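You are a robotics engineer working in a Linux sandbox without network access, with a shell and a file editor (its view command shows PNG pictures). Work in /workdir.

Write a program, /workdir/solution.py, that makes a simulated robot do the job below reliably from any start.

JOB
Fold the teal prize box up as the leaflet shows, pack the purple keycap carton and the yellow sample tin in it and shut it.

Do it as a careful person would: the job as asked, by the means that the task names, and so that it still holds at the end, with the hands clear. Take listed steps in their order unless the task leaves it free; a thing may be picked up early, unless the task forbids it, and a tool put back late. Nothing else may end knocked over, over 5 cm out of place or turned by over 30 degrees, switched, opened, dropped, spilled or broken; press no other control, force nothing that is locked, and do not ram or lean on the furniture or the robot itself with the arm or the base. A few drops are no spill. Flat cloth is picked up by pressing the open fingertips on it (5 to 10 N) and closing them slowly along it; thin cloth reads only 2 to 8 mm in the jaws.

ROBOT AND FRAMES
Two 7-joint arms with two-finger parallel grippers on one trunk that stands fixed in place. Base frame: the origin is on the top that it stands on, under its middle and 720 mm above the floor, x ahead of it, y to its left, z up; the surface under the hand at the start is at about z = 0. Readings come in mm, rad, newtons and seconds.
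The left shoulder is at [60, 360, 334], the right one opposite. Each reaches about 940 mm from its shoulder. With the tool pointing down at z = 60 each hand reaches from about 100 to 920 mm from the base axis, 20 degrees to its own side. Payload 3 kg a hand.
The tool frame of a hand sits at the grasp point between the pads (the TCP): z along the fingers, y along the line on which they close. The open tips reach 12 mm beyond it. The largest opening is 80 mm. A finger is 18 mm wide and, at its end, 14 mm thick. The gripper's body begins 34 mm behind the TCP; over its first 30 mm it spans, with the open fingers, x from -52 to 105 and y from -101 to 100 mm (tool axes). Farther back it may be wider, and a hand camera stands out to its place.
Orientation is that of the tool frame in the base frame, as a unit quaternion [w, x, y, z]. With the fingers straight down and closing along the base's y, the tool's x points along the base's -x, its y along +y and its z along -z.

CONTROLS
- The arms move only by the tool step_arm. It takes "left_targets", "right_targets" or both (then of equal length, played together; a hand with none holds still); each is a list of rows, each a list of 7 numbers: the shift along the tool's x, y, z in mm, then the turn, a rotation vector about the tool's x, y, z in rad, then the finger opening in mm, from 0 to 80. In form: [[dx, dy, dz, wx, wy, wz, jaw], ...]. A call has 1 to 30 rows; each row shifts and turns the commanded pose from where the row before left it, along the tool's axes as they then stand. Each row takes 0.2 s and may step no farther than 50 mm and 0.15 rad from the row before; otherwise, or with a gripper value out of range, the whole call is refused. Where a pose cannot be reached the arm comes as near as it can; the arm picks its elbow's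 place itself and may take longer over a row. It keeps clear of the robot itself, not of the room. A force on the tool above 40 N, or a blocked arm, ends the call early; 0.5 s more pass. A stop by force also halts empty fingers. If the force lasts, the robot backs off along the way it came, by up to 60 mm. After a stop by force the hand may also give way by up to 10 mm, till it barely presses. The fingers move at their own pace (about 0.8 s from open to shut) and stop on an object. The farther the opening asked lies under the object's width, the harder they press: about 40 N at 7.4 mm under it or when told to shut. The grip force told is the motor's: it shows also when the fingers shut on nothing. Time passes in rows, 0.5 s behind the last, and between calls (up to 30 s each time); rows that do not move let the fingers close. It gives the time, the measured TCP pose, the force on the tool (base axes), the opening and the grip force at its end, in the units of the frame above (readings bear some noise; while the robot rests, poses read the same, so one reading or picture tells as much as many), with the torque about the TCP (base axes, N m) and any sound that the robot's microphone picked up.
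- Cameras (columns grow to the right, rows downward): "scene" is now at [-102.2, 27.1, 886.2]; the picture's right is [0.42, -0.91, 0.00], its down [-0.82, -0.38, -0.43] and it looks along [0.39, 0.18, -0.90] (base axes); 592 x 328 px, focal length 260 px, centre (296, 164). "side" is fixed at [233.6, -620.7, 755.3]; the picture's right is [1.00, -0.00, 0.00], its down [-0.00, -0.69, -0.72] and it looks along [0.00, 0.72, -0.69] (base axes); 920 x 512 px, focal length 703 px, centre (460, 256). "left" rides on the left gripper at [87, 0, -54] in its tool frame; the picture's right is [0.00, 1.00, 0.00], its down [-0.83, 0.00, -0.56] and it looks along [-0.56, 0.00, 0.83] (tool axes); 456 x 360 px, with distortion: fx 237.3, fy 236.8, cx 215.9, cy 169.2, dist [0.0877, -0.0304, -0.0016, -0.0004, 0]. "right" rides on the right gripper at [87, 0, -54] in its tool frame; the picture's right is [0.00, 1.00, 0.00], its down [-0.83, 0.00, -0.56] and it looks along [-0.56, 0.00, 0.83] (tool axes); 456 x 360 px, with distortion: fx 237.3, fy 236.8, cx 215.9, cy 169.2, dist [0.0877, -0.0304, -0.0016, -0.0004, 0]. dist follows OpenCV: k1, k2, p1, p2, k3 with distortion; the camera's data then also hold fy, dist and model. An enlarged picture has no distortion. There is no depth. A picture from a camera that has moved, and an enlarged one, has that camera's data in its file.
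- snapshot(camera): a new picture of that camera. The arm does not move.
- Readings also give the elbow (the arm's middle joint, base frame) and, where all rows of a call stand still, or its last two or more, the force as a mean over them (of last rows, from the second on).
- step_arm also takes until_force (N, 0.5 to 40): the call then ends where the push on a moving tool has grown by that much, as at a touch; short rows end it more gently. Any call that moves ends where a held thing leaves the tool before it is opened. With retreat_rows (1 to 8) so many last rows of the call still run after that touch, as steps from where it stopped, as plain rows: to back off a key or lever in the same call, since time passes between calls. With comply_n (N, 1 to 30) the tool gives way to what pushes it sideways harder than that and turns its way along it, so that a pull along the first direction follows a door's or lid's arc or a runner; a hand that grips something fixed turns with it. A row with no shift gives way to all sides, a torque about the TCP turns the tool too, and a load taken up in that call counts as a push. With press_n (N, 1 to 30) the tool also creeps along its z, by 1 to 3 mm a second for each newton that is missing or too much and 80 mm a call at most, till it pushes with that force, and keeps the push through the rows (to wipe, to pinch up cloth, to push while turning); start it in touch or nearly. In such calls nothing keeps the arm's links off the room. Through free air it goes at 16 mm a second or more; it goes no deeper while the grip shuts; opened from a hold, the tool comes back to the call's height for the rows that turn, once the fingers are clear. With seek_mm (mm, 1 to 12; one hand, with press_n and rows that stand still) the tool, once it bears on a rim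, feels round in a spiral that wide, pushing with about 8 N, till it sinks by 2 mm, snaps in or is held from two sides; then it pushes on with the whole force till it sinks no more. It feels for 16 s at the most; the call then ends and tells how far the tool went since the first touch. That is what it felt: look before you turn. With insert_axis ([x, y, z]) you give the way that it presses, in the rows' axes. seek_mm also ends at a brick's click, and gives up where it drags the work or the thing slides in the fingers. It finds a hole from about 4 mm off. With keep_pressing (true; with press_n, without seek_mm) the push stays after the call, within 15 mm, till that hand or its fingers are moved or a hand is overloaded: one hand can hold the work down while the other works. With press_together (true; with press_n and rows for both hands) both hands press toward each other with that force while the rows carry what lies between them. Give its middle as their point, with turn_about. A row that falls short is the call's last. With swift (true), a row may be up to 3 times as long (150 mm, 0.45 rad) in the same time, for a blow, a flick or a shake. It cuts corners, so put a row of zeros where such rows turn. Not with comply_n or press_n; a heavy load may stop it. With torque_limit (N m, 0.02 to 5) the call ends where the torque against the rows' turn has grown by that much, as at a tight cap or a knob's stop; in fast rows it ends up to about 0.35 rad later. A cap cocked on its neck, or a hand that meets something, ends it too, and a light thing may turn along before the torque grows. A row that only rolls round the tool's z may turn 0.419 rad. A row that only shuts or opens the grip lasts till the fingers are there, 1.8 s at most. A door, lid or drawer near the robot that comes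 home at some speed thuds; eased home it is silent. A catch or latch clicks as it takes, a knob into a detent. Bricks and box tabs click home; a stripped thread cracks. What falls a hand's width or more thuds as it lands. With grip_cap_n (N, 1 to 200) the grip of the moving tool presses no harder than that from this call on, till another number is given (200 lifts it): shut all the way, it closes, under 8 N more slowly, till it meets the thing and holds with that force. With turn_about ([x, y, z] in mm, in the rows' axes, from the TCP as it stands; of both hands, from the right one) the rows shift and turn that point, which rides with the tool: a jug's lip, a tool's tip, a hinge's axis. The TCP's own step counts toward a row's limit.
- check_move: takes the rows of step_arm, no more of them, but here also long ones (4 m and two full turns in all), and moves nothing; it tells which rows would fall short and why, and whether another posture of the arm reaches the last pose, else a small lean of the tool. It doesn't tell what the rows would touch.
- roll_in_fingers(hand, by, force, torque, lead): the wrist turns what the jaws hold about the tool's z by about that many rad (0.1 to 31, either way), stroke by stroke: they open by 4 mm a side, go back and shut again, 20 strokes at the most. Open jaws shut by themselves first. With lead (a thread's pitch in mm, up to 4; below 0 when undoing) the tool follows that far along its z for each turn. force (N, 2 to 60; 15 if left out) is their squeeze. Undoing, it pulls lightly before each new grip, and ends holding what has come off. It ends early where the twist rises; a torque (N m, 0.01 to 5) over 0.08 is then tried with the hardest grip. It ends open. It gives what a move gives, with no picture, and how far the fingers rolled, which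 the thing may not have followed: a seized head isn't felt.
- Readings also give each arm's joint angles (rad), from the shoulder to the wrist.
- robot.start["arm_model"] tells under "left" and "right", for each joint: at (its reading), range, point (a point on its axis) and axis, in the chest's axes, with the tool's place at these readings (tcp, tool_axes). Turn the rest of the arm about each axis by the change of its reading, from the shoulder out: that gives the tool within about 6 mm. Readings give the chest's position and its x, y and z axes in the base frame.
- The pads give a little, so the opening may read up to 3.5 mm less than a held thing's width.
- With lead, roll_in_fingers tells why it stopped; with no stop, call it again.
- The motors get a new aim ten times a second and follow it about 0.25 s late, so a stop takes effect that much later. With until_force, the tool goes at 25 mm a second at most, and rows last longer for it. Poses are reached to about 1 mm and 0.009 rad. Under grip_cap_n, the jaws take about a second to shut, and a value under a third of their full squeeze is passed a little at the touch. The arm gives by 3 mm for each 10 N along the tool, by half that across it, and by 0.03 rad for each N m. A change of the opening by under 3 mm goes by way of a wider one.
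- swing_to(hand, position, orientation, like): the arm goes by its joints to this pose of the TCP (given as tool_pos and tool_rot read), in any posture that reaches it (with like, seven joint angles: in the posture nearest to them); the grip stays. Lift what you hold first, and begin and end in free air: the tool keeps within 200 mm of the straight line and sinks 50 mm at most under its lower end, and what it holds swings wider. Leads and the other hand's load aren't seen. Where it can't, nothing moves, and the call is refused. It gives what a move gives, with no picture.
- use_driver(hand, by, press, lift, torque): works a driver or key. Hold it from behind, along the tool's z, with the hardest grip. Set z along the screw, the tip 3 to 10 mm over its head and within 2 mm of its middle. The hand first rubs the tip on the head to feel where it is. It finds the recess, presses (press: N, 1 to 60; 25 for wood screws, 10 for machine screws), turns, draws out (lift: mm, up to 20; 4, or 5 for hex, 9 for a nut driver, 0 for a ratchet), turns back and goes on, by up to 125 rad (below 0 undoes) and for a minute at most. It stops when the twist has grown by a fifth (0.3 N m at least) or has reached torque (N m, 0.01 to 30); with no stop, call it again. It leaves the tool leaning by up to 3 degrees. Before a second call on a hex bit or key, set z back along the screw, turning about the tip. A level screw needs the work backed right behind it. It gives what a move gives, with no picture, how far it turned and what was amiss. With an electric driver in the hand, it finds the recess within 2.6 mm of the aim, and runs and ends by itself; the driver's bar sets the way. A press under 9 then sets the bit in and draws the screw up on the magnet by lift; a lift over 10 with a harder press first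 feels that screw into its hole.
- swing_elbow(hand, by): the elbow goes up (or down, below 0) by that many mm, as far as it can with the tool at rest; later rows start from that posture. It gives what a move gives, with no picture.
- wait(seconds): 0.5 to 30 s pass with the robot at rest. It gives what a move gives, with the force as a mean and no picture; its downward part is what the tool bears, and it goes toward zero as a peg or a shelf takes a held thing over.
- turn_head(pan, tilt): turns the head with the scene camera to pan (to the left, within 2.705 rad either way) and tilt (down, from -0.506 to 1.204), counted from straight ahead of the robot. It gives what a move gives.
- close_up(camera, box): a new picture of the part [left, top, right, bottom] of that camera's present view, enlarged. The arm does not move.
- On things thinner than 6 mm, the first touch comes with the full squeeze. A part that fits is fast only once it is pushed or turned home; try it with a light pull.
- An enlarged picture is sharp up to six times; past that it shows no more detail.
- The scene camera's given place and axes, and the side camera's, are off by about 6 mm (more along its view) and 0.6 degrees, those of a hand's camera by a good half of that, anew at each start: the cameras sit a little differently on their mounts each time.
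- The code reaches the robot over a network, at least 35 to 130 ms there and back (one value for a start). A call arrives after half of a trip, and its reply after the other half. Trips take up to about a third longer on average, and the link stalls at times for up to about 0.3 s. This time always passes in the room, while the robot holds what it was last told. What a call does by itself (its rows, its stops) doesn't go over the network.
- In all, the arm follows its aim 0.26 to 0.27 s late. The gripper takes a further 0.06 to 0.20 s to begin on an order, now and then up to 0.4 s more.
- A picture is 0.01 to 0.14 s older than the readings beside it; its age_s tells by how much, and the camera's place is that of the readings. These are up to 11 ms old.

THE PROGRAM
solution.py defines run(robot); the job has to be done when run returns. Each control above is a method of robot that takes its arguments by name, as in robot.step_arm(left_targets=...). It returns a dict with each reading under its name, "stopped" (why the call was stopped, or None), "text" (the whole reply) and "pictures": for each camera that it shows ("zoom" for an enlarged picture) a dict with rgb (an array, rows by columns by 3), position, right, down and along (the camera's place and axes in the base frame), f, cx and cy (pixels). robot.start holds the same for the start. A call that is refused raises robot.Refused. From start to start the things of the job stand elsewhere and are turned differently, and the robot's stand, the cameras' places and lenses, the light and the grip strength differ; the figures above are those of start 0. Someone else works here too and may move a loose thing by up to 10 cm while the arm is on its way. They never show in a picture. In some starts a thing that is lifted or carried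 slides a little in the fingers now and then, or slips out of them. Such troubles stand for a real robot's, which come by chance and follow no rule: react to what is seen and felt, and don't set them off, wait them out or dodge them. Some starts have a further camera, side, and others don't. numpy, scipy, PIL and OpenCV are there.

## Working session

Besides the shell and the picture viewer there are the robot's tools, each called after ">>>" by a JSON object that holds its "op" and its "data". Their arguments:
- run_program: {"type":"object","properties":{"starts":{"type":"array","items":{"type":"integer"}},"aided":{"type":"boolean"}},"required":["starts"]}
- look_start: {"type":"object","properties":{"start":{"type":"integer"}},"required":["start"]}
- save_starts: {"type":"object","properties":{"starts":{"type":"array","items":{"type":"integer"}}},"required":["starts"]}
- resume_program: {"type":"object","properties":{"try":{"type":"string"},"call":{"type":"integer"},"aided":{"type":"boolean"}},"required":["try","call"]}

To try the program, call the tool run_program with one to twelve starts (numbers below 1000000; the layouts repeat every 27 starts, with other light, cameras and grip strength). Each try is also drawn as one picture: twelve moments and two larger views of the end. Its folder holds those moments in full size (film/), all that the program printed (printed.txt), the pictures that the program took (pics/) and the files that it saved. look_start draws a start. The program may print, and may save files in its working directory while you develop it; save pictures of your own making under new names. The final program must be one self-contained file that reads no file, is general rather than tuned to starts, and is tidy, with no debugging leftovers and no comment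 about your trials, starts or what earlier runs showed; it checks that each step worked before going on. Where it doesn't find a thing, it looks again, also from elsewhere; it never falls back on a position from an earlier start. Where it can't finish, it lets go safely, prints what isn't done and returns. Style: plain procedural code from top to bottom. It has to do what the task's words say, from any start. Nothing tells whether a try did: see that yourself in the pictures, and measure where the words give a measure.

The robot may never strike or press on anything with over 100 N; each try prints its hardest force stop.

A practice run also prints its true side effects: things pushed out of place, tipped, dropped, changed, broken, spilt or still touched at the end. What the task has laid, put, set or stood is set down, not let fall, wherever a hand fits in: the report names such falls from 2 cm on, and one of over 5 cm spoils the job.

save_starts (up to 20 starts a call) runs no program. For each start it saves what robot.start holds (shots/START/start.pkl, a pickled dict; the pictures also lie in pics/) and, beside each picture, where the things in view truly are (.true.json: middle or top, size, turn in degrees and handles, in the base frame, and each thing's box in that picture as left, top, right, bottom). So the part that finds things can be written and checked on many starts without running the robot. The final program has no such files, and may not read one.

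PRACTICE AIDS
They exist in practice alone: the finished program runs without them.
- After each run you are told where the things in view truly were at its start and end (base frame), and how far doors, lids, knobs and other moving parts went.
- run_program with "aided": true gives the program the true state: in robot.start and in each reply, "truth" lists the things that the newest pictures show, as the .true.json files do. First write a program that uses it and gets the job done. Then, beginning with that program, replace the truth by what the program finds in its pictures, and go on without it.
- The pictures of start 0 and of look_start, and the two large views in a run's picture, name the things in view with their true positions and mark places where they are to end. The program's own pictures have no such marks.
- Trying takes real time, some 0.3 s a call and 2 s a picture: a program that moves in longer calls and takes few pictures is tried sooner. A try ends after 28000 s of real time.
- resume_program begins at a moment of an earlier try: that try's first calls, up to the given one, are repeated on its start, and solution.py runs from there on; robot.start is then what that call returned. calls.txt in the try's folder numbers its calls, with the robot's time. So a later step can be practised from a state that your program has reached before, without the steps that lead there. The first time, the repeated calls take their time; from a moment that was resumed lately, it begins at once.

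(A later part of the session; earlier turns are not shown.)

```bash
cd /workdir; cat src/d2_see.py
```

```text
# ---------------------------------------------------------------- pictures

CAMERAS = ('scene', 'left', 'right')
SHOT_AXES = ('right', 'down', 'along')
MOUNT_DOUBT = np.array([[4., 4., 6., 0.007, 0.007, 0.007], [2.3, 2.3, 3.5, 0.004, 0.004, 0.004], [2.3, 2.3, 3.5, 0.004, 0.004, 0.004]])
STAND = np.array([(x, side * 360, z, r) for side in (1, -1) for x, z, r in (
    (-25, 0, 112), (55, 0, 100), (30, 70, 92), (60, 140, 82), (60, 210, 82), (60, 270, 90), (60, 334, 100))] + [
    (min(5, 26 - 0.2 * z), 0, z, 54 if z < 160 else 30 - z / 100) for z in range(0, 740, 20)], float)


def robot_balls(camera):
    """Balls that cover what a camera may see of the robot."""
    balls = [STAND]
    for hand in HANDS:
        p, R, centres, _ = chain(hand, joints(hand))
        balls.append(np.column_stack([centres, RADII + 12])[:FIRST_WRIST if hand == camera else None])
        half = reading(hand, 'opening') / 2
        fingers = np.array([(0, side * y, z, r) for side in (1, -1) for y, z, r in (
            (half + 7, 4, 15), (half + 8, -7, 16), (half + 13, -19, 19), (half + 18, -32, 23), (20, -58, 36), (65, -58, 36))])
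        balls.append(np.column_stack([p + fingers[:, :3] @ R.T, fingers[:, 3]]))
        if hand not in free_hands():
            grip, axes = state['held']['keys'][1]
            balls.append([(*(p + R @ axes.T @ ([0, v, 15] - grip)), 34) for v in (-40, -20, 0, 20, 40)])
    return np.concatenate(balls)


def mounted(view, mounts):
    """The view with its camera's place corrected for the way that the camera sits on its mount."""
    (origin, axes), mount = view['told'], mounts[view['camera']]
    return dict(view, origin=origin + axes @ mount[:3], axes=axes @ Rotation.from_rotvec(mount[3:]).as_matrix())


def view_of(camera, reply):
    """A picture without distortion, with its camera's data and a mask of where nothing is in the way."""
    shot = next(iter(reply['pictures'].values()))
    focal, centre = np.array([shot['f'], shot.get('fy', shot['f'])]), np.array([shot['cx'], shot['cy']])
    image = np.dstack([shot['rgb'], np.ones(shot['rgb'].shape[:2])]).astype('f4')
    if 'dist' in shot:
        image = cv2.undistort(image, np.array([[focal[0], 0, centre[0]], [0, focal[1], centre[1]], [0, 0, 1]]), np.array(shot['dist']))
    view = {'camera': CAMERAS.index(camera), 'told': (np.array(shot['position']), np.array([shot[name] for name in SHOT_AXES]).T),
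            'focal': focal, 'centre': centre - 0.5, 'rgb': image[..., :3],
            'clear': ndimage.binary_erosion(image[..., 3] > 0.99, iterations=2)}
    view = mounted(view, state['mounts'])
    pixels = np.stack(np.meshgrid(np.arange(1.5, image.shape[1], 4), np.arange(1.5, image.shape[0], 4)), -1)
    rays = np.dstack([(pixels - centre) / focal, np.ones(pixels.shape[:2])]) @ view['axes'].T
    view['rays'] = rays / np.linalg.norm(rays, axis=-1, keepdims=True)
    balls = robot_balls(camera) - np.append(view['origin'], 0)
    reach = np.sqrt(np.maximum((balls[:, :3] ** 2).sum(1) - balls[:, 3] ** 2, 1))
    hide(view, (view['rays'] @ (balls[:, :3] / reach[:, None]).T).max(-1) > 1)
    hide_tall_things(view)
    return add_colours(view)


def hide(view, rays):
    view['clear'] &= ~np.kron(rays, np.ones((4, 4), bool))


def hide_tall_things(view):
    levels = np.arange(5, min(view['origin'][2], 275), 15)
    steps = (levels - view['origin'][2])[:, None, None, None] / np.minimum(view['rays'][..., 2:], -0.01)
    under = lookup(ndimage.maximum_filter(state['heights'], 3), view['origin'] + steps * view['rays'])
    hide(view, (under > np.maximum(levels, 35)[:, None, None]).any(0))


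def add_colours(view):
    """Maps that are above zero where the picture shows a colour."""
    rgb = view['rgb'] / state['whites'][view['camera']]
    r, g, b = np.moveaxis(rgb, -1, 0)
    bright = rgb.max(-1) + 12
    view['teal'] = (np.minimum(g, b) - r) / bright - 0.23
    view['pale'] = view['teal'] + 0.14
    view['purple'] = np.minimum(b - g - 0.11 * bright, r - g - 0.025 * bright) / bright
    view['yellow'] = np.minimum(g - b - 0.34 * bright, g - r + 0.23 * bright) / bright
    view['vivid'] = np.minimum(np.ptp(rgb, axis=-1) / bright - 0.36, bright / 100 - 0.4)
    view['plain'] = np.minimum(0.05 - np.ptp(cv2.blur(rgb, (5, 5)), axis=-1) / bright, bright / 100 - 0.7)
    return view


def project(view, points):
    """Pixels of points, and the size of a pixel at each."""
    local = (points - view['origin']) @ view['axes']
    depth = np.maximum(local[..., 2:], 1)
    return view['centre'] + view['focal'] * local[..., :2] / depth, depth[..., 0] / view['focal'][0]


def at_pixels(image, pixels):
    column, row = (np.clip(pixels[..., i] + 0.5, 0, image.shape[1 - i] - 1).astype(int) for i in (0, 1))
    return image[row, column]


def votes(views, colour, points):
    """For each view and point: 1 where it shows the colour, -1 where it shows something else, 0 where it shows nothing."""
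    return np.array([at_pixels(np.where(view[colour] > 0, 1, -1).astype('i1') * view['clear'], project(view, points)[0])
                     for view in views])


def poses_around(pose, reach, step, swing, turn):
    shifts, turns = np.arange(-reach, reach + step / 2, step), np.radians(np.arange(-swing, swing + turn / 2, turn))
    return pose + np.stack(np.meshgrid(shifts, shifts, turns), -1).reshape(-1, 3)


def best_match(views, colour, inside, outside, poses, pass_mark=0.):
    """The pose at which the inside points show a colour and the outside points do not, and its score.

    Each view adds up to 1 to the score, less the pass mark.
    """
    points = np.vstack([inside, outside])
    weights = np.concatenate([np.full(len(part), sign * 0.5 / max(len(part), 1)) for sign, part in ((1, inside), (-1, outside))])
    scores = []
    for part in np.array_split(poses, len(poses) // 2000 + 1):
        seen = votes(views, colour, placed(part, points))
        scores.extend(seen.sum(0) @ weights - pass_mark * np.abs(seen).sum(0) @ np.abs(weights))
    best = poses[np.array(scores) >= max(scores) - 1e-6]
    return best[pose_distance(best, best.mean(0)).argmin()], max(scores)


# ---------------------------------------------------------------- seeing the box

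RIM = np.concatenate([(part['rim'] + np.roll(part['rim'], -1, 0)) / 2 for part in PANELS.values()])
RIM_WAY = np.concatenate([np.roll(part['rim'], -1, 0) - part['rim'] for part in PANELS.values()]) / 14
RIM_PANEL = np.concatenate([[name] * len(part['rim']) for name, part in PANELS.items()])


def folded(points, pose, bends):
    """Points of the flat sheet, one for each point of its rim, put where they are on the folded box."""
    moved = np.empty_like(points)
    for name, (R, t) in panel_frames(bends).items():
        moved[..., RIM_PANEL == name, :] = points[..., RIM_PANEL == name, :] @ R.T + t
    return placed(pose, moved)


def silhouette(view, pose, bends):
    mask = np.zeros(view['clear'].shape, 'u1')
    for name, (R, t) in panel_frames(bends).items():
        rim = PANELS[name]['rim']
        pixels, size = project(view, placed(pose, np.vstack([rim - 1.5 * UP, rim + 1.5 * UP]) @ R.T + t))
        pixels = pixels[size > 0.1]
        if len(pixels):
            cv2.fillConvexPoly(mask, cv2.convexHull(np.round(pixels * 16).astype('i4')), 1, shift=4)
    return mask > 0


def find_edges(view, pose, bends, reach):
    """For the rim points on the box's outline in a view: which they are, the way outward, and where along it the teal ends."""
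    (pixels, ahead, face), (size, _, _) = project(view, folded(np.stack([RIM, RIM + RIM_WAY, RIM + 1.5 * UP]), pose, bends))
    outward = (ahead - pixels) @ [[0, 1], [-1, 0]]
    outward /= np.linalg.norm(outward, axis=1, keepdims=True) + 1e-9
    mask = silhouette(view, pose, bends)
    probe = outward * np.maximum(2.2, 3 / size)[:, None]
    outward *= np.where(at_pixels(mask, pixels + probe), -1, 1)[:, None]
    chosen = np.nonzero(np.all([at_pixels(view['clear'], pixels + outward * (gap / size)[:, None]) for gap in (-4, 0, 4)] + [
        ~at_pixels(mask, pixels + outward * np.maximum(2.2, gap / size)[:, None]) for gap in (3, 6, 9)] + [size > 0.1], 0))[0]
    pixels, outward, size = pixels[chosen], outward[chosen], size[chosen]
    thickness = np.abs(((face[chosen] - pixels) * outward).sum(1))
    gaps = np.linspace(-reach, reach, 61)
    line = pixels[:, None] + outward[:, None] * (thickness[:, None] + gaps / size[:, None])[..., None]
    teal = ndimage.map_coordinates(view['teal'], [line[..., 1], line[..., 0]], order=1)
    ends = (teal[:, :-1] > 0) & (teal[:, 1:] <= 0) & at_pixels(view['clear'], line)[:, 1:]
    gap = np.where(ends, gaps[:-1] + (gaps[1] - gaps[0]) * teal[:, :-1] / np.maximum(teal[:, :-1] - teal[:, 1:], 1e-6), 99)
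    gap = np.take_along_axis(gap, np.abs(gap).argmin(1)[:, None], 1)[:, 0]
    return {'chosen': chosen, 'outward': outward * size[:, None], 'gap': gap, 'noise': 2 + 1.2 * size}


def fit_box(views, pose, bends, doubt, calibrate=False):
    """Fit the box's pose and folding angles, and the cameras' mounts if asked, to the box's outline in these views.

    The result also tells the share of the outline that was found where it should be, and the length of that outline.
    """
    names = [name for name in bends if bends[name]]
    first = np.concatenate([pose, [bends[name] for name in names], state['mounts'].ravel()])
    doubts = np.concatenate([[doubt, doubt, doubt / 150], [3.] * len(names), MOUNT_DOUBT.ravel() if calibrate else []])

    def unpacked(values):
        return {'pose': values[:3], 'bends': {**bends, **dict(zip(names, values[3:]))}, 'mounts': values[-18:].reshape(3, 6)}

    def outline(values, edges):
        fit = unpacked(values)
        points = folded(RIM, fit['pose'], fit['bends'])
        return np.concatenate([(project(mounted(view, fit['mounts']), points[edge['chosen']])[0] * edge['outward']).sum(1)
                               for view, edge in zip(views, edges)])

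    values = first.copy()
    for reach in np.maximum(doubt * np.array([1, 0.8, 0.55, 0.33, 0, 0, 0]), 6):
        fit = unpacked(values)
        edges = [find_edges(mounted(view, fit['mounts']), fit['pose'], fit['bends'], reach) for view in views]
        gap, noise = (np.concatenate([edge[key] for edge in edges]) for key in ('gap', 'noise'))
        weight = (gap < 99) / noise ** 2 / (1 + (4 * gap / reach) ** 2)
        now = outline(values, edges)
        slopes = 100 * np.array([outline(values + step, edges) - now for step in np.eye(len(doubts), len(first)) * doubts[:, None] / 100])
        drift = (values - first)[:len(doubts)] / doubts
        values[:len(doubts)] += doubts * np.linalg.solve(slopes * weight @ slopes.T + np.eye(len(doubts)), slopes @ (weight * gap) - drift)
    state['edges'] = edges  #D
    return dict(unpacked(values), share=(np.abs(gap) < 4).sum() / max(len(gap), 1), length=14 * len(gap))


def search_box(views, bends, poses):
    """The pose among these, or near one of them, that puts most of the box where the views show teal."""
    points = np.concatenate([(0.8 * part['rim'][::3] + 0.2 * part['rim'].mean(0)) @ R.T + t
                             for part, (R, t) in zip(PANELS.values(), panel_frames(bends).values())])
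    pose = best_match(views, 'teal', points, points[:0], poses.reshape(-1, 3))[0]
    return best_match(views, 'teal', points, points[:0], poses_around(pose, 25, 5, 9, 3))[0]


def best_outcome(views, pose, bends, outcomes):
    """The set of folding angles that suits the views best; of equally good ones, the nearest to the first."""
    scores = [-6. * sum(abs(angle - (bends | outcomes[0]).get(name, 0)) for name, angle in outcome.items()) for outcome in outcomes]
    for view in views:
        size = np.minimum((view['origin'][2] - 30) / np.maximum(-view['rays'][..., 2], 0.3) / view['focal'][0], 4)
        worth = np.where(view['teal'] > 0, 1, -1) * view['clear'] * np.kron(size ** 2, np.ones((4, 4)))
        scores = np.add(scores, [worth[silhouette(view, pose, bends | outcome)].sum() for outcome in outcomes])
    return outcomes[np.argmax(scores)]


def balance_whites(views):
    """Take the grey of the table in front of the robot as each camera's white."""
    ground = CELLS[50:85, 65:115].reshape(-1, 3)
    for camera in range(3):
        colours = [at_pixels(view['rgb'], pixels)[at_pixels(view['clear'] & (view['vivid'] < -0.18), pixels)]
                   for view in views if view['camera'] == camera for pixels in project(view, ground)[:1]]
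        white = np.median(np.concatenate([np.ones((1, 3)), *colours]), 0)
        state['whites'][camera] = white / white.mean()
    for view in views:
        add_colours(view)
```

```bash
cd /workdir; cat src/e_steps.py
```

```text
# ---------------------------------------------------------------- what each step asks of the two hands

U, V = np.eye(3)[:2]
HOLD_JAW = 76.
LEAN = 20.
LID_JAW = 56.
ROLL_JAW = 58.
SLIP = 4.
GRIP_HEIGHT = 6.
SPRUNG_LID = {'back wall': 42., 'lid': 40.}
HOLDS = [(lean, shift, skew) for lean in (0, 10, -10, 20, -20, 30, -30, -38, -45) for shift in (0, 14, -14, 26, -26)
         for skew in (0, 13, -13, 26, -26)]
SLANTS = [turned(UP, facing) @ tool(U, lean * U) @ turned(U, roll)
          for facing in range(0, 360, 45) for lean in range(-45, 46, 15) for roll in (0, 18, -18)]


def hovering(p, R, height=None):
    return np.append(p[:2], max(height or HOVER, p[2] + 45)), R


def about(name, point, angle):
    """A point turned about a wall's crease, the way that the wall folds."""
    part = PANELS[name]
    return part['hinge'] + turned(part['axis'], angle) @ (point - part['hinge'])


def leaning_to(away, leans):
    return [tool(sign * away, away * lean) for sign in (1, -1) for lean in leans]


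def holder_options(spots, axes, bends, jaw=HOLD_JAW, cost=0.):
    """Ways to press the card onto the table with the fingertips, at these spots and with these tool axes.

    Once the back wall is creased, the lid stands in the air: the fingers rock it down, and the tray rises meanwhile.
    """
    options, height = [], hover_over(bends)
    for spot in spots:
        raised = bends.get('back wall', 0.) * (spot[1] > 77)
        F, t = panel_frames(bends)['lid' if raised else 'floor']
        walls, spot = (rim_points(bends) - t) @ F, spot + 3 * UP
        for R in axes:
            p = tip_at(spot, R, jaw)
            if body_gap(p, R, walls, jaw) > 2 and body_gap(tip_at(spot, F.T @ R, jaw), F.T @ R, walls) > -8:
                contact = spot + (p - tip_at(spot, R, jaw, V)) * V
                arc = [p + about('back wall', contact, angle) - contact for angle in np.arange(raised + 10, 5, -5)] if raised else []
                options.append({'keys': [hovering((arc + [p])[0], R, height), (p, R)], 'spot': spot, 'arc': arc, 'jaw': jaw,
                                'cost': cost + np.degrees(np.arccos(-R[2, 2] * 0.9999)) / 6})
    return options


def hover_over(bends):
    return max(HOVER, rim_points(bends)[:, 2].max() + 35)


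def against(part, angle, R, lap):
    """Tool position that puts the closed fingertips behind a panel that stands at this angle, lap below its edge."""
    out = part['out']
    lean = np.degrees(np.arcsin(-R[:, 2] @ out))
    ray, back = (turned(part['axis'], angle) @ d for d in (out, -UP))
    edge = part['hinge'] + part['reach'] * ray + 1.5 * back
    corner = edge + lap * (R[:, 2] if angle < 90 - lean else -ray)
    half = PAD[::-1] @ np.abs(part['axis'] @ R[:, :2])
    corner = corner + back * max(0, 2 * half * np.sin(np.radians(angle + lean - 180)))
    return corner - TIP * R[:, 2] + half * np.cross(part['axis'], R[:, 2])


def flat_step(name, peak, bends):
    """Lift a flat panel by its edge and push it over. Its neighbour is held down well inside its far edge, or it would tip."""
    part = PANELS[name]
    out, side = part['out'], part['axis']
    middle = part['hinge'] * [1, 1, 0] + (16 * V if 'wing' in name else 0)
    part = dict(part, hinge=middle + 1.5 * UP)
    far = middle + out * ((PANELS[part['parent']]['outline'] - middle) @ out).min()

    def steady(options):
        corners = [option['keys'][1][0] + tip_corners(option['keys'][1][1], option['jaw']) for option in options]
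        levers = [((each[each[:, 2] < 4] - far) @ out).max() for each in corners]
        return [dict(option, cost=option['cost'] + max(36 - lever, 0) / 3) for option, lever in zip(options, levers) if lever > 21]

    usual = holder_options([far + out * d for d in (14, 30, 44, 62)], leaning_to(-out, (0, 15, 28, 42)), bends)
    spare = holder_options([far + out * d + shift * side for d in (22, 40) for shift in (0, 30, -30)], SLANTS, bends, 0., 6.)
    workers = []
    for facing in (out, -out):
        upright, leaning = tool(facing), tool(facing, out * LEAN)
        p = tip_at(middle + out * (part['reach'] + 6), upright, toward=-out)
        keys = [hovering(p, upright, hover_over(bends)), (p, upright), (against(part, 50, upright, 0) - 5 * out, upright), (against(part, 25, leaning, 10), leaning),
                (against(part, peak, leaning, 15), leaning)]
        workers.append({'keys': keys, 'spot': middle - 70 * out, 'name': name, 'out': out, 'part': part, 'peak': peak})
    return {'holder': steady(usual), 'spare holder': steady(spare), 'worker': workers}


def far_holders(bends, toward):
    """Ways to hold the sheet by its lid end (toward 1) or its front end (toward -1)."""
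    options = []
    for v in ((150, 200, 250) if toward > 0 else (-150, -172)):
        options += holder_options([v * V], leaning_to(toward * V, (0, 15, 30)), bends)
        for sign in (1, -1):
            for u in (0, 55) if toward > 0 else ():
                options += holder_options([max(v, 185) * V + sign * u * U], leaning_to(sign * U, (0, 25)), bends)
    return options


def on_ear(name, angle, facing, side=83.):
    """Tool pose that has an ear between the fingers when it stands at this angle."""
    ear = PANELS[name]
    wall = PANELS[ear['parent']]
    F, t = panel_frames({ear['parent']: side, name: angle})[name]
    x, z = facing * ear['out'], -wall['out']
    return F @ (131 * wall['out'] + 114 * ear['out'] + 1.5 * UP) + t, F @ np.column_stack([x, np.cross(z, x), z])


def ear_step(name, bends):
    workers = []
    for facing in (1, -1):
        keys = [on_ear(name, angle, facing) for angle in (0, 45, 90, 148, 90)]
        workers.append({'keys': [hovering(*keys[0]), *keys, hovering(*keys[-1])], 'spot': np.zeros(3), 'name': name,
                        'facing': facing, 'jaw': 44})
    return {'holder': far_holders(bends, -PANELS[name]['out'][1]), 'worker': workers}


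def tipped(name, p, R, angle):
    """A tool pose that rides with the tray as it tips onto a wall."""
    return about(name, p, -angle), turned(PANELS[name]['axis'], -angle) @ R


def tip_step(name, peak, grips, bends):
    """One hand holds the tray by a side and tips it over the crease of its front or back wall, which the table then bends.

    The front wall is too short for that, so the other hand holds it down.
    """
    out, walls = PANELS[name]['out'], rim_points(bends)
    swept = np.array([about(name, point, -angle) for point in walls for angle in (5, peak / 2, peak)])
    step = {'worker': [], 'raised': np.vstack([swept[::4], rim_points({name: 15})])}
    for cost, (v, lean) in enumerate(grips):
        for sign in (1, -1):
            for facing in (V, -V):
                p, R = np.array([sign * 89.5, v, 47.]), tool(facing, -lean * out)
                keys = [tipped(name, p, R, angle) for angle in np.linspace(0, peak, 4)]
                if body_gap(p, R, walls) > 2 and body_gap(*keys[-1], PANELS[name]['rim']) > 12:
                    step['worker'].append({'keys': [hovering(p, R), *keys], 'spot': 130 * out, 'jaw': 44, 'name': name, 'peak': peak, 'cost': cost})
    if name == 'front wall':
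        step['holder'] = [option for option in holder_options([-118 * V], leaning_to(-V, (18, 24, 32, 42)), bends, 10.)
                          if body_gap(*option['keys'][1], swept) > 0]
    return step


def behind_inner_wall(front, inner):
    """Where a fingertip's corner pushes on the inner wall when the front wall and the inner wall stand at these angles to the table."""
    F, t = panel_frames({'front wall': front, 'wall top': 0.7 * (inner - front), 'inner wall': 0.3 * (inner - front)})['inner wall']
    along = np.interp(inner, [80, 100, 120, 165], [48.7, 33.7, 33.7, 52])
    return F @ [0, -136.3 - along, 0] + t - np.interp(inner, [80, 100], [15, 0]) * UP


def pusher(corner):
    """Tool position that puts the outer corner of the open hand's leading finger at a point."""
    return corner + TIP * UP - (PAD[1] + ROLL_JAW / 2) * V


def roll_step(bends):
    """One hand holds a side upright by pinching it, while the other rolls the front wall up and the inner wall over the ears."""
    front, bend = bends['front wall'] - 6, bends.get('wall top', 0) + bends.get('inner wall', 0)
    way = [(angle, angle + bend + min(angle - front, 28) / 2) for angle in np.arange(front, 90, 3.5)]
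    way += [(90, inner) for inner in np.arange(way[-1][1] + 3, 183, 3)]
    way = [pusher(behind_inner_wall(front, min(inner, 180))) for front, inner in way]
    way = [way[0] - 12 * V + 8 * UP * (front + bend > 120), *way]
    workers, holders = [], []
    for facing in (1, -1):
        for sign in (1, -1):
            R = tool(facing * U)
            keys = [(p + sign * 60 * U, R) for p in (way[0], way[len(way) // 2], way[-1], np.array([0, -73, 22]))]
            workers.append({'keys': [hovering(*keys[0], hover_over(bends) - 20), *keys, hovering(*keys[-1])],
                            'spot': sign * 45 * U - 55 * V, 'jaw': ROLL_JAW, 'shift': sign * 60 * U, 'way': way})
            for lean in (0, 15, 30):
                p, R = np.array([sign * 89.5, 54, 45.]), tool(facing * V, lean * V)
                holders.append({'keys': [hovering(p, R), (p, R)], 'spot': np.zeros(3), 'pinch': True, 'jaw': 44, 'press': 20, 'cost': lean / 6})
    return {'holder': holders, 'worker': workers}


def on_prize(bottom, facing, lean, shift, skew):
    """Tool pose on a prize whose length lies along v, gripped this far from its middle toward the camera."""
    R = turned(UP, skew) @ tool(facing * V, facing * lean * V)
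    return tip_at(bottom + facing * shift * V + GRIP_HEIGHT * UP, R), R


def best_pick(name, holds, least):
    """The best way for a hand to take a prize with one of these holds, if it scores enough."""
    pose = state['prizes'][name]
    tops = np.vstack([CELLS[cells_within(other, PRIZES[each]['size'])] + 24 * UP for each, other in state['prizes'].items()])
    options = []
    for lean, shift, skew in holds:
        for facing in (1, -1):
            p, R = on_prize(7 * UP, facing, lean, shift, skew)
            if body_gap(placed(pose, p), pose_axes(pose) @ R, tops) > 8:
                options.append({'keys': [(p + 62 * UP, R), (p, R)], 'spot': np.zeros(3), 'hold': (lean, shift, skew),
                                'jaw': 80 if skew else 70, 'cost': abs(lean) / 2.5 + abs(shift) / 6 + abs(skew) / 2})
    update_map(with_prizes=False)
    score, plan = assignments({'worker': options}, pose[None])[0]
    update_map()
    return plan['worker'] if score > least else None


def box_places(name, hold):
    walls = rim_points(state['bends'])
    poses = [on_prize(np.array([PRIZES[name]['across'], 0, 3.]), facing, *hold) for facing in (1, -1)]
    return [{'keys': [(p + 105 * UP, R), (p, R)], 'spot': np.zeros(3)} for p, R in poses
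            if not hold[2] and min(body_gap(p + lift * UP, R, walls) for lift in (10, 25, 40)) > 0]


def table_places(name, hold):
    spots = POSES[::2, ::2, ::4].reshape(-1, 3) - state['pose'] * UP
    flat = spots * [1, 1, 0]
    room = np.min([lookup(state['ground'], flat), lookup(state['table'], flat), lookup(state['space'], flat + 150 * UP) - 90,
                   lookup(signed_distance(cells_under_box()), flat) - 15], 0)
    spots[:, :2] = ((flat - state['pose'] * [1, 1, 0]) @ pose_axes(state['pose']))[:, :2]
    cost = np.linalg.norm((flat - state['prizes'][name])[:, :2], axis=1) / 60 + np.clip(90 - room, 0, None)
    p, R = on_prize(np.zeros(3), 1, *hold)
    return [{'keys': [(placed(spots[i], p + 105 * UP), pose_axes(spots[i]) @ R), (placed(spots[i], p), pose_axes(spots[i]) @ R)],
             'spot': np.zeros(3), 'cost': cost[i] - cost.min()} for i in np.argsort(cost)[:150]]


def put_step(name):
    """Putting a prize into the box. If no grip that suits the box gets at it, it is first put on a free spot of the table."""
    pick = state['held'] or best_pick(name, [hold for hold in HOLDS if box_places(name, hold)], 5) or best_pick(name, HOLDS, -50)
    if not pick:
        raise Trouble('no hand can get at the %s' % name)
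    return {'worker': box_places(name, pick['hold']) or table_places(name, pick['hold']), 'hands': (pick['hand'],), 'pick': pick}


def on_lid(back, lid, R, lap):
    """Tool position that puts the closed fingertips behind the lid, lap from its front edge, at these folding angles."""
    part = PANELS['lid']
    return against(dict(part, hinge=about('back wall', part['hinge'], back)), back + lid, R, lap)


def astride_lid(lid, R):
    """Tool position with one open finger behind the back wall and the other on the lid, which stands at this angle."""
    across = np.cross(R[:, 2], U) * np.sign(np.cross(R[:, 2], U)[2])
    middle = (78 + SLIP) * V + LID_JAW / 2 * across * V
    edges = middle + np.outer([LID_JAW / 2, LID_JAW / 2 + PAD[1]], across)
    heights = 54.6 + (76.5 - edges[:, 1]) / np.tan(np.radians(lid)) + 1.5 / np.sin(np.radians(lid))
    return middle + UP * (heights - edges[:, 2]).max() - TIP * R[:, 2]


def on_flap(lid, flap, R, down):
    """Tool position that puts the fingertips' upper edge on the outside of the flap, this far down from its crease."""
    F, t = panel_frames({'back wall': 90, 'lid': lid, 'lid flap': flap})['lid flap']
    return F @ [0, 272.7 + down, 0] + t - TIP * R[:, 2] + PAD[0] * R[:, 0] + SLIP * V


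def lid_step(bends):
    """One hand holds the front wall down and then steers the flap, while the other pushes the lid over.

    A lid whose own crease is still flat is raised by its edge. One that has been bent before stands up, and is met from behind.
    """
    workers, holders, raised, fresh = [], [], bends['back wall'], bends.get('lid', 0) < 15
    for facing in (U, -U):
        R = tool(facing, 36 * V)

        def behind(total):
            back = np.interp(total, [raised, max(raised + 1, 85), 115], [raised, max(raised, 77), 89])
            return on_lid(back, total - back, R, np.interp(total, [60, 100], [10, 30]))

        if fresh:
            approach = [behind(raised) + 25 * V + 30 * UP, behind(raised) + 14 * V, behind(raised) + 6 * V]
            way = [behind(total) for total in np.linspace(raised, 120, 25)]
        else:
            approach = [astride_lid(44, R) + (rim_points(bends)[:, 1].max() - 5) * V]
            way = list(np.linspace(approach[0], astride_lid(44, R), 25))
        keys = [(p, R) for p in (approach[0], way[0], way[-2], astride_lid(92, R))]
        workers.append({'keys': [hovering(approach[0], R, hover_over(bends)), *keys], 'spot': np.zeros(3),
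                        'jaw': 0 if fresh else LID_JAW, 'approach': approach, 'way': way, 'fresh': fresh})
    R = tool(-V, -36 * V)
    for u in (0, 22, -22):
        p = tip_at(np.array([u, -66, 55.]), R, 56, V)
        keys = [(point, R) for point in (p, p + [0, -55, 12], p + [0, -55, 65], on_flap(60, 55, R, 28) + u * U)]
        holders.append({'keys': [hovering(p, R), *keys], 'spot': np.zeros(3), 'arc': [], 'jaw': 56, 'press': 14, 'cost': abs(u) / 10})
    return {'holder': holders, 'worker': workers}


# ---------------------------------------------------------------- where the box can go

def pose_distance(a, b):
    return np.sqrt(((a - b)[..., :2] ** 2).sum(-1) + (200 * wrapped((a - b)[..., 2])) ** 2)


def box_room(least, bends):
    """Gap between the box and the things around, the robot's stand and the table's edge."""
    rim = rim_points(bends)
    return np.min([least(state['ground'], rim), least(state['table'], PANELS['floor']['outline'] * 0.6 + 25 * V),
                   least(state['stand'], np.vstack([rim[rim[:, 2] > 4][::2], np.zeros(3)]))], 0)


def room_at(poses, bends):
    return box_room(lambda field, points: lookup(field, placed(poses, points)).min(-1), bends)


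def grips(bends, tilts=(0, 24, -24)):
    """Ways to pinch a panel that stands up, as a handle to slide the box by."""
    walls = rim_points(bends)
    options = []
    for name, shifts in (('left side', (0, 40, -40)), ('right side', (0, 40, -40)), ('left lid wing', (15,)),
                         ('right lid wing', (15,)), ('lid flap', (0, 45, -45)), ('front wall', (0, 50, -50))):
        if not 70 <= bends.get(name, 0) < 125 or name == 'front wall' and not is_done('inner wall'):
            continue
        part, (F, t) = PANELS[name], panel_frames({name: max(bends[name], 90)})[name]
        lean = -part['out'] * max(bends[name] - 90, 0)
        for shift in shifts:
            point = part['hinge'] + part['out'] * (part['reach'] - 9) + shift * np.abs(part['axis'])
            p = F @ point + t + (3.4 * V if name == 'front wall' else 0)
            for facing, tilt in [(sign * part['axis'], tilt) for sign in (1, -1) for tilt in tilts]:
                R = tool(facing, lean) @ turned(V, tilt)
                if body_gap(p, R, walls) > 2:
                    options.append({'keys': [hovering(p, R), (p, R)], 'spot': np.zeros(3), 'name': name,
                                    'cost': abs(shift) / 20 + abs(tilt) / 4 + 4 * ('lid' in name)})
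    return options or pressing_grips(bends)


def is_flat():
    return 'name' not in grips(state['bends'])[0]


def pressing_grips(bends):
    """Ways to drag the flat sheet by pressing on one of its small panels, which turn best under the fingers."""
    options = []
    for u, v, jaw, cost in ((99, 203, 76, 0), (116, 102, 26, 8), (116, -102, 26, 8), (116, 0, 76, 20)):
        for spot in [np.array([sign * u, v, 3.]) for sign, word in ((1, 'right'), (-1, 'left')) if bends.get(word + ' side', 0) < 10]:
            for facing, lean in ((U, 0), (-U, 0), (U, 20), (-U, 20), (U, -25), (-U, -25)):
                R = tool(facing, facing * lean)
                p = tip_at(spot, R, jaw)
                options.append({'keys': [hovering(p, R), (p, R)], 'spot': spot, 'jaw': jaw, 'cost': cost + abs(lean) / 8})
    return options


def pose_graph(bends):
    """Effort of sliding the box from its pose to each pose of the grid, the way back from each, and the room there."""
    room = box_room(least_over_grid, bends)
    reach = (np.hypot(CELLS[..., 0] - SHOULDER[0], np.abs(CELLS[..., 1]) + SHOULDER[1]) - 200) / 5
    handles = [np.minimum(least_over_grid(state['space'][..., 9] - 36, p + BALLS[6][2:9, :3] * [1, 1, 0] @ R.T),
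                          least_over_grid(reach, p[None])) for p, R in (option['keys'][1] for option in grips(bends, (0,)))]
    price = 1 + np.clip(20 - room, 0, None) ** 2 / 40 + 3 * np.clip(4 - room, 0, None) + np.clip(12 - np.max(handles, 0), 0, None)
    index = np.arange(room.size).reshape(room.shape)
    least = min(room_at(state['pose'], bends), 0) - 15
    links = []
    for shift in np.argwhere(np.ones((3, 3, 3)))[14:] - 1:
        target = np.roll(index, -shift, (0, 1, 2))
        inside = (np.abs(POSES.reshape(-1, 3)[target] - POSES)[..., :2].max(-1) < 30) & (np.minimum(room, room.flat[target]) > least)
        length = np.linalg.norm(shift * [20, 20, 35])
        links.append((length * (price + price.flat[target])[inside] / 2, index[inside], target[inside]))
    apart = pose_distance(POSES, state['pose'])
    near = apart < 42
    links.append((apart[near] * price[near] + 1e-3, np.full(near.sum(), room.size), index[near]))
    weight, a, b = map(np.concatenate, zip(*links))
    graph = sparse.csr_matrix((weight, (a, b)), shape=(room.size + 1,) * 2)
    effort, before = csgraph.dijkstra(graph, directed=False, indices=room.size, return_predecessors=True)
    return effort[:-1], before[:-1], room.ravel()


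def way_to(goal, before):
    """A smoothed row of poses from the box's pose to a pose of the grid."""
    way = []
    while goal < len(before):
        way.insert(0, POSES.reshape(-1, 3)[goal])
        goal = before[goal]
    way = np.array([state['pose'], *way])
    way[:, 2] = np.unwrap(way[:, 2])
    way[1:-1] = (way[:-2] + 2 * way[1:-1] + way[2:]) / 4
    return way
```

```bash
cd /workdir; cat src/d_plan.py src/dbg.py
```

```text
# ---------------------------------------------------------------- planning

CELL = 10.
CORNER = np.array([-400., -900., 0.])
SHAPE = (135, 181, 75)
CELLS = CORNER + CELL * np.stack(np.meshgrid(*map(np.arange, SHAPE[:2]), 0, indexing='ij'), -1)[:, :, 0]
GRID = [np.arange(40., 561, 20), np.arange(-440., 501, 20), np.radians(np.arange(-180., 180, 10))]
POSES = np.stack(np.meshgrid(*GRID, indexing='ij'), -1)
HOVER = 105.
TWISTS = np.array([0., 0.35, -0.35, 0.7, -0.7, 0.87, -0.87, 1.05, -1.05])
ROOMY = 22.
HALF_WAY = -50.
HOME = np.array([-1.15, -0.3, 0., 2.2, 0., 1.25, -0.5])


def lookup(field, points):
    index = (points - CORNER)[..., :field.ndim] / CELL
    return ndimage.map_coordinates(field, np.moveaxis(index, -1, 0), order=1, mode='nearest')


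def least_over_grid(field, points):
    """For each pose of the grid, the least value of a map under these points of the box."""
    fine = ndimage.zoom(field, [(2 * n - 1) / n for n in field.shape], order=1)
    rows, columns = (np.round((GRID[i] - CORNER[i]) * 2 / CELL).astype(int) for i in (0, 1))
    least = np.empty(POSES.shape[:3])
    for i, yaw in enumerate(GRID[2]):
        shift = np.round(placed([0, 0, yaw], points) * 2 / CELL).astype(int)
        least[..., i] = fine[np.clip(rows[:, None, None] + shift[:, 0], 0, fine.shape[0] - 1),
                             np.clip(columns[:, None] + shift[:, 1], 0, fine.shape[1] - 1)].min(-1)
    return least


def map_room(heights, table):
    """Turn a map of the things' heights and of the table top into distances, with the robot's stand added."""
    z = CELL * np.arange(SHAPE[2])
    x, y = CELLS[..., 0, None], CELLS[..., 1, None]
    pole = np.hypot(x + 0.2 * np.maximum(z - 130, 0), y) < np.where(z <= 130, 44, 28)
    feet = np.hypot(x - np.clip(x, -20, 60), np.abs(y) - 360)
    shoulders = np.sqrt((x - SHOULDER[0]) ** 2 + (np.abs(y) + SHOULDER[1]) ** 2 + (z - SHOULDER[2]) ** 2) < 100
    solid = ((z < heights[..., None]) & (heights[..., None] > 0)) | pole | shoulders | (feet < np.where(z < 180, 105, 78)) & (z < 280)
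    state['space'] = (CELL * ndimage.distance_transform_edt(~solid) - CELL / 2).astype('f4')
    state['stand'] = signed_distance(((np.hypot(x, y) < 50) | (feet < 103))[..., 0])
    state['ground'] = signed_distance(heights > 0)
    state['table'] = -signed_distance(table)


def signed_distance(inside):
    return CELL * np.where(inside, 0.5 - ndimage.distance_transform_edt(inside), ndimage.distance_transform_edt(~inside) - 0.5)


def ball_gap(a, b, ra=WIDE, rb=WIDE):
    """Smallest gap between two sets of balls."""
    square = (a * a).sum(-1)[..., :, None] + (b * b).sum(-1)[..., None, :] - 2 * a @ b.swapaxes(-1, -2)
    return (np.sqrt(np.maximum(square, 0)) - ra[:, None] - rb).min((-1, -2))


def freedom(hand, q, by_joints=False):
    """The room that an arm has toward its joints' ends, singular postures, the things around and itself, and its balls."""
    balls, jacobian = chain(hand, q)[2:]
    room = slack(q)
    if not by_joints:
        strain = np.trace(np.linalg.inv(jacobian @ jacobian.swapaxes(-1, -2) + 1e-6 * np.eye(6)), axis1=-1, axis2=-2)
        room = np.minimum(room, 350 * (strain ** -0.5 - 0.025))
    around = (lookup(state['space'], balls[..., FIRST_FREE:, :]) - RADII[FIRST_FREE:]).min(-1)
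    above = (balls[..., FIRST_FREE:FIRST_WRIST + 6, 2] - RADII[FIRST_FREE:FIRST_WRIST + 6]).min(-1) - 55
    own = ball_gap(balls[..., :FIRST_FREE, :], balls[..., FIRST_WRIST:, :], RADII[:FIRST_FREE], RADII[FIRST_WRIST:]) - 28
    return np.min([room, around, above, own], 0), balls


def body_gap(p, R, points, jaw=None):
    """Gap between the gripper's body and points or the table, in the same axes. With jaw, the fingers count for points that stand up."""
    local = (points - p) @ R
    outside = np.maximum(BODY[:, 0] - local[:, None], local[:, None] - BODY[:, 1]).max(-1).min()
    if jaw is not None:
        beside = np.abs(local[points[:, 2] > 12] - [0, 0, -11]) - [PAD[0] + 3, jaw / 2 + PAD[1] + 3, 23]
        outside = min(outside, beside.max(-1).min(initial=99))
    return min(outside, p[2] + np.minimum(BODY[:, 0] * R[2], BODY[:, 1] * R[2]).sum(-1).min())


def ways(hand, options, poses, keep):
    """For each box pose, the best few postures in which an arm can go through the key poses of one of the options."""
    if not options:
        return {}
    p = placed(poses, np.array([[key[0] for key in option['keys']] for option in options]))
    R = pose_axes(poses)[:, None, None] @ np.array([[key[1] for key in option['keys']] for option in options])
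    hand_balls = p[..., None, :] + (BALLS[6][:, :3] - LINKS[6]) @ R.swapaxes(-1, -2)
    near = (lookup(state['space'], hand_balls) - BALLS[6][:, 3]).min((-1, -2))
    on_table = lookup(state['table'], placed(poses, np.array([option['spot'] for option in options])))
    which, choice = np.nonzero((near > 0) & (on_table > 25))
    q = posture(hand, p[which, choice][:, None], R[which, choice][:, None], TWISTS[:, None])
    fair = (slack(q).min(-1) > 8) & (np.abs(np.diff(q[..., [4, 5, 6]], axis=-2)).max((-1, -2), initial=0) < 1.2)
    pair, twist = np.nonzero(fair & (np.cumsum(fair, 1) <= (9 if len(poses) == 1 else 3)))
    q, which, choice = q[pair, twist], which[pair], choice[pair]
    p, R, room = p[which, choice], R[which, choice], np.full(len(q), 99.)
    for k in range(1, q.shape[1] if len(poses) == 1 and len(q) else 0):
        q[:, k], turn = q[:, k - 1], Rotation.from_matrix(R[:, k] @ R[:, k - 1].swapaxes(1, 2)).as_rotvec()
        for part in (0.25, 0.5, 0.75, 1):
            goal = p[:, k - 1] + part * (p[:, k] - p[:, k - 1])
            q[:, k] = follow(hand, q[:, k], goal, Rotation.from_rotvec(part * turn).as_matrix() @ R[:, k - 1])
            room = np.minimum(room, freedom(hand, q[:, k])[0])
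    at_keys, balls = freedom(hand, q)
    room = np.minimum(room, at_keys.min(-1))
    for refused in state['refused'][hand]:
        room[np.abs(q[:, 0] - refused).max(-1) < 0.15] = 0
    liking = np.array([option.get('cost', 0.) for option in options])[choice] + 3 * np.abs(TWISTS[twist])
    liking += 25 * (np.clip(q[:, 0, 0] - 1.55, 0, None) + np.clip(-0.6 - q[:, 0, 1], 0, None))
    order = np.lexsort((liking - np.minimum(room, ROOMY), which))
    best = {}
    for i in order[room[order] > 0]:
        if len(best.setdefault(which[i], [])) < keep:
            best[which[i]].append(i)
    return {n: {'room': room[i], 'cost': liking[i], 'q': q[i], 'balls': balls[i], 'choice': choice[i]} for n, i in best.items()}


def assignments(step, poses):
    """For each box pose, the best way to share a step between the arms: a score and each role's hand, option and posture.

    A single pose is searched more thoroughly. Where only the working hand has a way, the score is HALF_WAY.
    """
    results = [(-99., None)] * len(poses)
    holders = step.get('holder', []) + step.get('spare holder', []) * (len(poses) == 1)
    for worker in step.get('hands', HANDS):
        working = ways(worker, step['worker'], poses, 40 if len(poses) == 1 else 8)
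        open_poses = sorted(working)
        if not open_poses:
            continue
        if 'holder' not in step:
            for n, work in working.items():
                room = np.minimum(work['room'], ball_gap(work['balls'], chain(OTHER[worker], HOME)[2]).min(-1))
                score = np.where(room > 7, np.minimum(room, ROOMY) - 0.5 * work['cost'], -99)
                w = score.argmax()
                if score[w] > results[n][0]:
                    results[n] = score[w], {'worker': dict(step['worker'][work['choice'][w]], hand=worker, q=work['q'][w])}
            continue
        holding = ways(OTHER[worker], holders, poses[open_poses], 400 if len(poses) == 1 else 16)
        for i, held in holding.items():
            n = open_poses[i]
            work = working[n]
            a = held['balls']
            gaps = np.transpose([np.minimum(ball_gap(a[:, -1:], b).min(-1), ball_gap(a[:, 0], b[0])) for b in work['balls']])
            room = np.minimum(np.minimum(held['room'][:, None], work['room']), gaps)
            score = np.where(room > 7, np.minimum(room, ROOMY) - 0.5 * (held['cost'][:, None] + work['cost']),
                             HALF_WAY + np.clip(room, -99, 0) / 5)
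            h, w = np.unravel_index(score.argmax(), score.shape)
            if score[h, w] > results[n][0]:
                results[n] = score[h, w], None if room[h, w] <= 7 else {
                    'holder': dict(holders[held['choice'][h]], hand=OTHER[worker], q=held['q'][h]),
                    'worker': dict(step['worker'][work['choice'][w]], hand=worker, q=work['q'][w])}
    return results


def joints(hand):
    return reading(hand, 'joint angles')


def find_route(hand, start, goal, other):
    """Postures that take an arm from start to goal, clear of the things, the box and the other arm's posture; or None.

    Routes grow from both ends toward random postures until two of them meet.
    """
    case = hand, start, goal, other  #D
    other = chain(OTHER[hand], other)[2]
    if ball_gap(chain(hand, goal)[2], other) < 2:
        return None
    box = rim_points(state['bends'])
    box = np.vstack([placed(state['pose'], box[box[:, 2] > 70][::2]), -999 * UP])
    random, ends = state['random'], np.array([start, goal])

    def room_of(q):
        room, balls = freedom(hand, q, by_joints=True)
        return np.min([room, ball_gap(balls, other), (balls[..., 2] - RADII).min(-1) - 62,
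                       ball_gap(balls, box, RADII, np.full(len(box), 8.))], 0)

    def advance(a, b):
        q = np.linspace(a, b, int(np.abs(b - a).max() / 0.09) + 6, axis=1)
        wanted = np.minimum((room_of(ends) - 3 + 60 * np.abs(q[..., None, :] - ends).max(-1)).min(-1), 25) - attempt / 3
        count = np.cumprod(room_of(q) > wanted, 1).sum(1)
        return q[np.arange(len(q)), np.maximum(count - 2, 0) + (count == q.shape[1])], count == q.shape[1]

    def apart(a, b):
        return np.linalg.norm((a - b) * [1.5, 1.5, 1, 1, 0.5, 0.5, 0.3], axis=-1)

    trees, targets = ([[start]], [[goal]]), ends.mean(0)[None]
    for attempt in range(36):
        met = np.ones(len(targets), bool)
        for tree in trees:
            tips = np.array([route[-1] for route in tree])
            nearest = apart(targets[:, None], tips).argmin(1)
            reached, arrived = advance(tips[nearest], targets)
            tree += [tree[i] + [q] for i, q in zip(nearest, reached)]
            met &= arrived
        routes = [np.array(trees[0][i] + trees[1][i][-2::-1]) for i in np.nonzero(met)[0] - len(targets)]
        if routes:
            route = min(routes, key=lambda route: apart(route[1:], route[:-1]).sum())
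            kept = [0]
            while kept[-1] < len(route) - 1:
                ahead = route[kept[-1] + 1:]
                kept.append(kept[-1] + 1 + np.nonzero(advance(np.tile(route[kept[-1]], (len(ahead), 1)), ahead)[1])[0].max(initial=0))
            return route[kept]
        p, R = chain(hand, ends)[:2]
        lifted = follow(hand, np.tile(ends, (6, 1, 1)), p + random.uniform([-30, -30, 0], [30, 30, 150], (6, 2, 3)), R)
        mixed = random.dirichlet([1, 1, 0.2 + attempt / 10], 24) @ np.vstack([lifted[0], HOME])
        grown = np.array([tree[i][-1] for tree in trees for i in random.integers(len(tree), size=8)])
        targets = np.vstack([*lifted, *state['passed'][hand][-6:], mixed + random.normal(0, 0.1 * min(attempt, 6), (24, 7)),
                             grown + random.normal(0, 0.15, (16, 7))])
        targets = np.clip(targets, LOW + 0.1, HIGH - 0.1)
    trace_route(case)  #D
    return None


def travel(goals):
    """Take the arms by their joints to these postures, one after the other; if need be, one first makes way for the other."""
    for attempt in range(4):
        now = {hand: joints(hand) for hand in HANDS}
        moves = [(hand, q) for hand, q in goals.items() if np.abs(q - now[hand]).max() > 0.02][::(-1) ** attempt]
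        orders = [moves, moves[::-1]][:len(moves) or 1] + [
            [(hand, HOME), (OTHER[hand], goals.get(OTHER[hand], now[OTHER[hand]])), (hand, goals.get(hand, now[hand]))]
            for hand in HANDS]
        for order in orders:
            postures, routes = dict(now), []
            for hand, q in order:
                route = find_route(hand, postures[hand], q, postures[OTHER[hand]])
                if route is None:
                    break
                postures[hand] = q
                routes.append((hand, route))
            else:
                break
        else:
            break
        if all(swing(hand, q) for hand, route in routes for q0, q1 in zip(route, route[1:]) if np.abs(q1 - q0).max() > 0.02
               for q in np.linspace(q0, q1, int(np.abs(q1 - q0).max() / 1.4) + 2)[1:]):
            return
    raise Trouble('the arms have no free way')


def park():
    travel({hand: HOME for hand in sorted(HANDS, key=lambda hand: np.abs(joints(hand) - HOME)[:2].sum())})


# ---- debugging layer
import time, pickle, builtins
np.set_printoptions(precision=1, suppress=True, linewidth=200)
LOG = open('log.txt', 'w')
FULL = open('full.txt', 'w')
TRUE = {}
SPLIT = 5
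SABOTAGE = False
def log(*a): builtins.print(*a, file=LOG, flush=True)
def print(*a): log('PRINT', *a); builtins.print(*a)
def absorb(reply):
    for t in reply.get('truth') or []: TRUE[t['name'].replace('teal prize box', '').strip()] = t
_note = note
def note(reply):
    builtins.print(reply['text'], '\n', file=FULL, flush=True)
    absorb(reply)
    return _note(reply)
_view_of = view_of
def view_of(camera, reply):
    absorb(reply); state['npic'] = state.get('npic', 0) + 1
    return dict(_view_of(camera, reply), raw=(camera, {'pictures': reply['pictures']}, {k: v for k, v in state['reply'].items() if 'joint a' in k or 'opening' in k}))
def true_bends():
    return {n: t['now'] for n, t in TRUE.items() if 'now' in t}
def true_pose():
    b = TRUE['']; return np.array([b['centre'][0], b['centre'][1], np.radians(b['yaw'])])
def short(n): return ''.join(w[0] for w in n.split()).upper()
def angles():
    if '' not in TRUE: return ''
    return ' '.join(f"{short(n)}={a:.0f}" for n, a in sorted(true_bends().items()) if abs(a) > 0.4) + ' @' + str([TRUE[''].get(k) for k in ('centre', 'yaw', 'tilt')]).replace('.0', '')
def trace_move(hand, p, reply):
    B = pose_axes(state.get('pose', np.zeros(3))).T; m = tool_pose(hand)[0]; c = state.get('pose', np.zeros(3)) * [1, 1, 0]
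    extra = [l[:130] for l in reply['text'].split('\n') if l and not l.startswith(('left_', 'right_', 'chest', 'head', 't:', 'stopped', 'stops so', 'left joints', 'right joints')) and 'changed by as' not in l]
    stop = 'STOP ' + str(reply['stopped'])[11:70] if reply['stopped'] else ''
    log(f"  t{reply['t']:.0f} {hand[0]}", B @ (m - c), 'e', B @ (m - p), 'F', B @ reading(hand, 'contact_force'), 'j', reply[hand + '_opening'], stop, extra or '')
def trace_swing(hand, q, reply):
    d = np.abs(joints(hand) - q).max()
    log(f"  t{reply['t']:.0f} {hand[0]} swing dq {d:.2f} e", tool_pose(hand)[0] - aim(hand)[0], reply['stopped'] or '')
def ang(text=''): log('    >', text, angles(), state['reply'].get('sound') or '')
def pose_error(pose, true):
    return np.append(((pose - true) * [1, 1, 0] @ pose_axes(true))[:2], np.degrees(wrapped(pose[2] - true[2])))
def dump(kind, views, **more):
    state['ndump'] = state.get('ndump', 0) + 1
    pickle.dump(dict(kind=kind, raw=[v['raw'] for v in views], true=dict(TRUE), **{k: state[k] for k in ('pose', 'bends', 'mounts', 'whites')},
                     heights=state['heights'].astype('f2'), **more), open('look%03d.pkl' % state['ndump'], 'wb'))
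    return state['ndump']
def trace_look(kind, fit, views, outcome=None):
    err = pose_error(fit['pose'], true_pose()) if '' in TRUE else ''
    log('LOOK', dump(kind, views, outcome=outcome), kind, 'pic', state['npic'], 'share %.2f len %d' % (fit['share'], fit['length']), 'moved', pose_error(fit['pose'], state['pose']), 'err', err,
        {short(n): (round(float(a)), round(float(fit['bends'][n])), true_bends().get(n)) for n, a in (outcome or {}).items()} or '')
def trace_prize(name, seen, views):
    t = TRUE.get(name); err = pose_error(seen, np.array([*t['centre'][:2], np.radians(t['yaw'])])) if t and seen is not None else seen
    log('PRIZE', dump(name, views), name, 'score %.2f' % state.get('score', 0), 'err', err)
def trace_plan(name, score, plan):
    log('PLAN', name, round(score), 't', state['reply']['t'], state['pose'] * [1, 1, 57.3], {r: (plan[r]['hand'], plan[r]['spot'].round(), plan[r]['keys'][1][1][:, 0], plan[r]['keys'][1][1][:, 2]) for r in plan})
def trace_route(case):
    log('NOROUTE', case[0], [q.round(2).tolist() for q in case[1:]])
    pickle.dump((case, {k: state.get(k) for k in ('pose', 'bends', 'heights', 'table top', 'prizes', 'board')}), open('route%d.pkl' % (time.time() * 100 % 1e7), 'wb'))
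```

```bash
cd /workdir; cp -r src tmp/src_ctx13a; grep -h -o -E "^stopped.*" runs/07*/full.txt | sed -E 's/[0-9]+(\.[0-9]+)?/N/g' | sort | uniq -c | sort -rn | head -20; echo; grep -h -E "out of reach" runs/0[67]*/full.txt | cut -c1-400 | head -8; echo; grep -h "passed its limit" runs/07*/full.txt | cut -c1-420 | head -12
```

```text
    190 stopped in row N (left hand): the force on the tool changed by as much as was asked; the commanded pose now lies on the row's line, as far along as the tool got 
    165 stopped in row N (right hand): the force on the tool changed by as much as was asked; the commanded pose now lies on the row's line, as far along as the tool got 
      9 stopped in row N (right hand): the force on the tool passed its limit at N N (the readings are from after the stop); the commanded pose is now the measured one 
      4 stopped in row N (right hand): the held thing left the tool; the commanded pose is now the measured one 
      4 stopped in row N (left hand): the held thing left the tool; the commanded pose is now the measured one 
      4 stopped in row N (left hand): the force on the tool passed its limit at N N (the readings are from after the stop); the commanded pose is now the measured one 
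      1 stopped (right hand): the held thing left the tool; the commanded pose is now the measured one 
      1 stopped (right hand): the force on the tool passed its limit at N N (the readings are from after the stop); the commanded pose is now the measured one 
      1 stopped (left hand): the held thing left the tool; the commanded pose is now the measured one 

right hand out of reach, approached as far as the arm can: row 8 (row 8: the arm would meet the other arm; short by 3.0 mm and 0.017 rad)
right hand out of reach, approached as far as the arm can: row 6 (row 6: the arm would meet the robot's body; short by 21.0 mm and 0.0 rad)
left hand out of reach, approached as far as the arm can: row 1 (row 1: the arm can't take that pose from this posture; short by 0.0 mm and 0.052 rad)
left hand out of reach, approached as far as the arm can: row 1 (row 1: the arm can't take that pose from this posture; short by 0.0 mm and 0.052 rad)
left hand out of reach, approached as far as the arm can: row 3 (row 3: the arm would meet the other arm; short by 22.0 mm and 0.0 rad)
left hand out of reach, approached as far as the arm can: row 1 (row 1: the arm would meet the other arm; short by 24.0 mm and 0.0 rad)
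left hand out of reach, approached as far as the arm can: row 1 (row 1: the arm would meet the other arm; short by 30.0 mm and 0.0 rad)
left hand out of reach, approached as far as the arm can: row 1 (row 1: the arm would meet the other arm; short by 26.0 mm and 0.0 rad)

stopped in row 21 (right hand): the force on the tool passed its limit at 52 N (the readings are from after the stop); the commanded pose is now the measured one 
stopped in row 6 (right hand): the force on the tool passed its limit at 58 N (the readings are from after the stop); the commanded pose is now the measured one 
stopped in row 4 (right hand): the force on the tool passed its limit at 58 N (the readings are from after the stop); the commanded pose is now the measured one 
stopped in row 23 (right hand): the force on the tool passed its limit at 40 N (the readings are from after the stop); the commanded pose is now the measured one 
stopped in row 6 (left hand): the force on the tool passed its limit at 40 N (the readings are from after the stop); the commanded pose is now the measured one 
stopped (right hand): the force on the tool passed its limit at 40 N (the readings are from after the stop); the commanded pose is now the measured one 
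stopped in row 2 (right hand): the force on the tool passed its limit at 40 N (the readings are from after the stop); the commanded pose is now the measured one 
stopped in row 6 (left hand): the force on the tool passed its limit at 43 N (the readings are from after the stop); the commanded pose is now the measured one 
stopped in row 19 (left hand): the force on the tool passed its limit at 40 N (the readings are from after the stop); the commanded pose is now the measured one 
stopped in row 26 (right hand): the force on the tool passed its limit at 42 N (the readings are from after the stop); the commanded pose is now the measured one 
stopped in row 12 (right hand): the force on the tool passed its limit at 42 N (the readings are from after the stop); the commanded pose is now the measured one 
stopped in row 3 (right hand): the force on the tool passed its limit at 40 N (the readings are from after the stop); the commanded pose is now the measured one 
```

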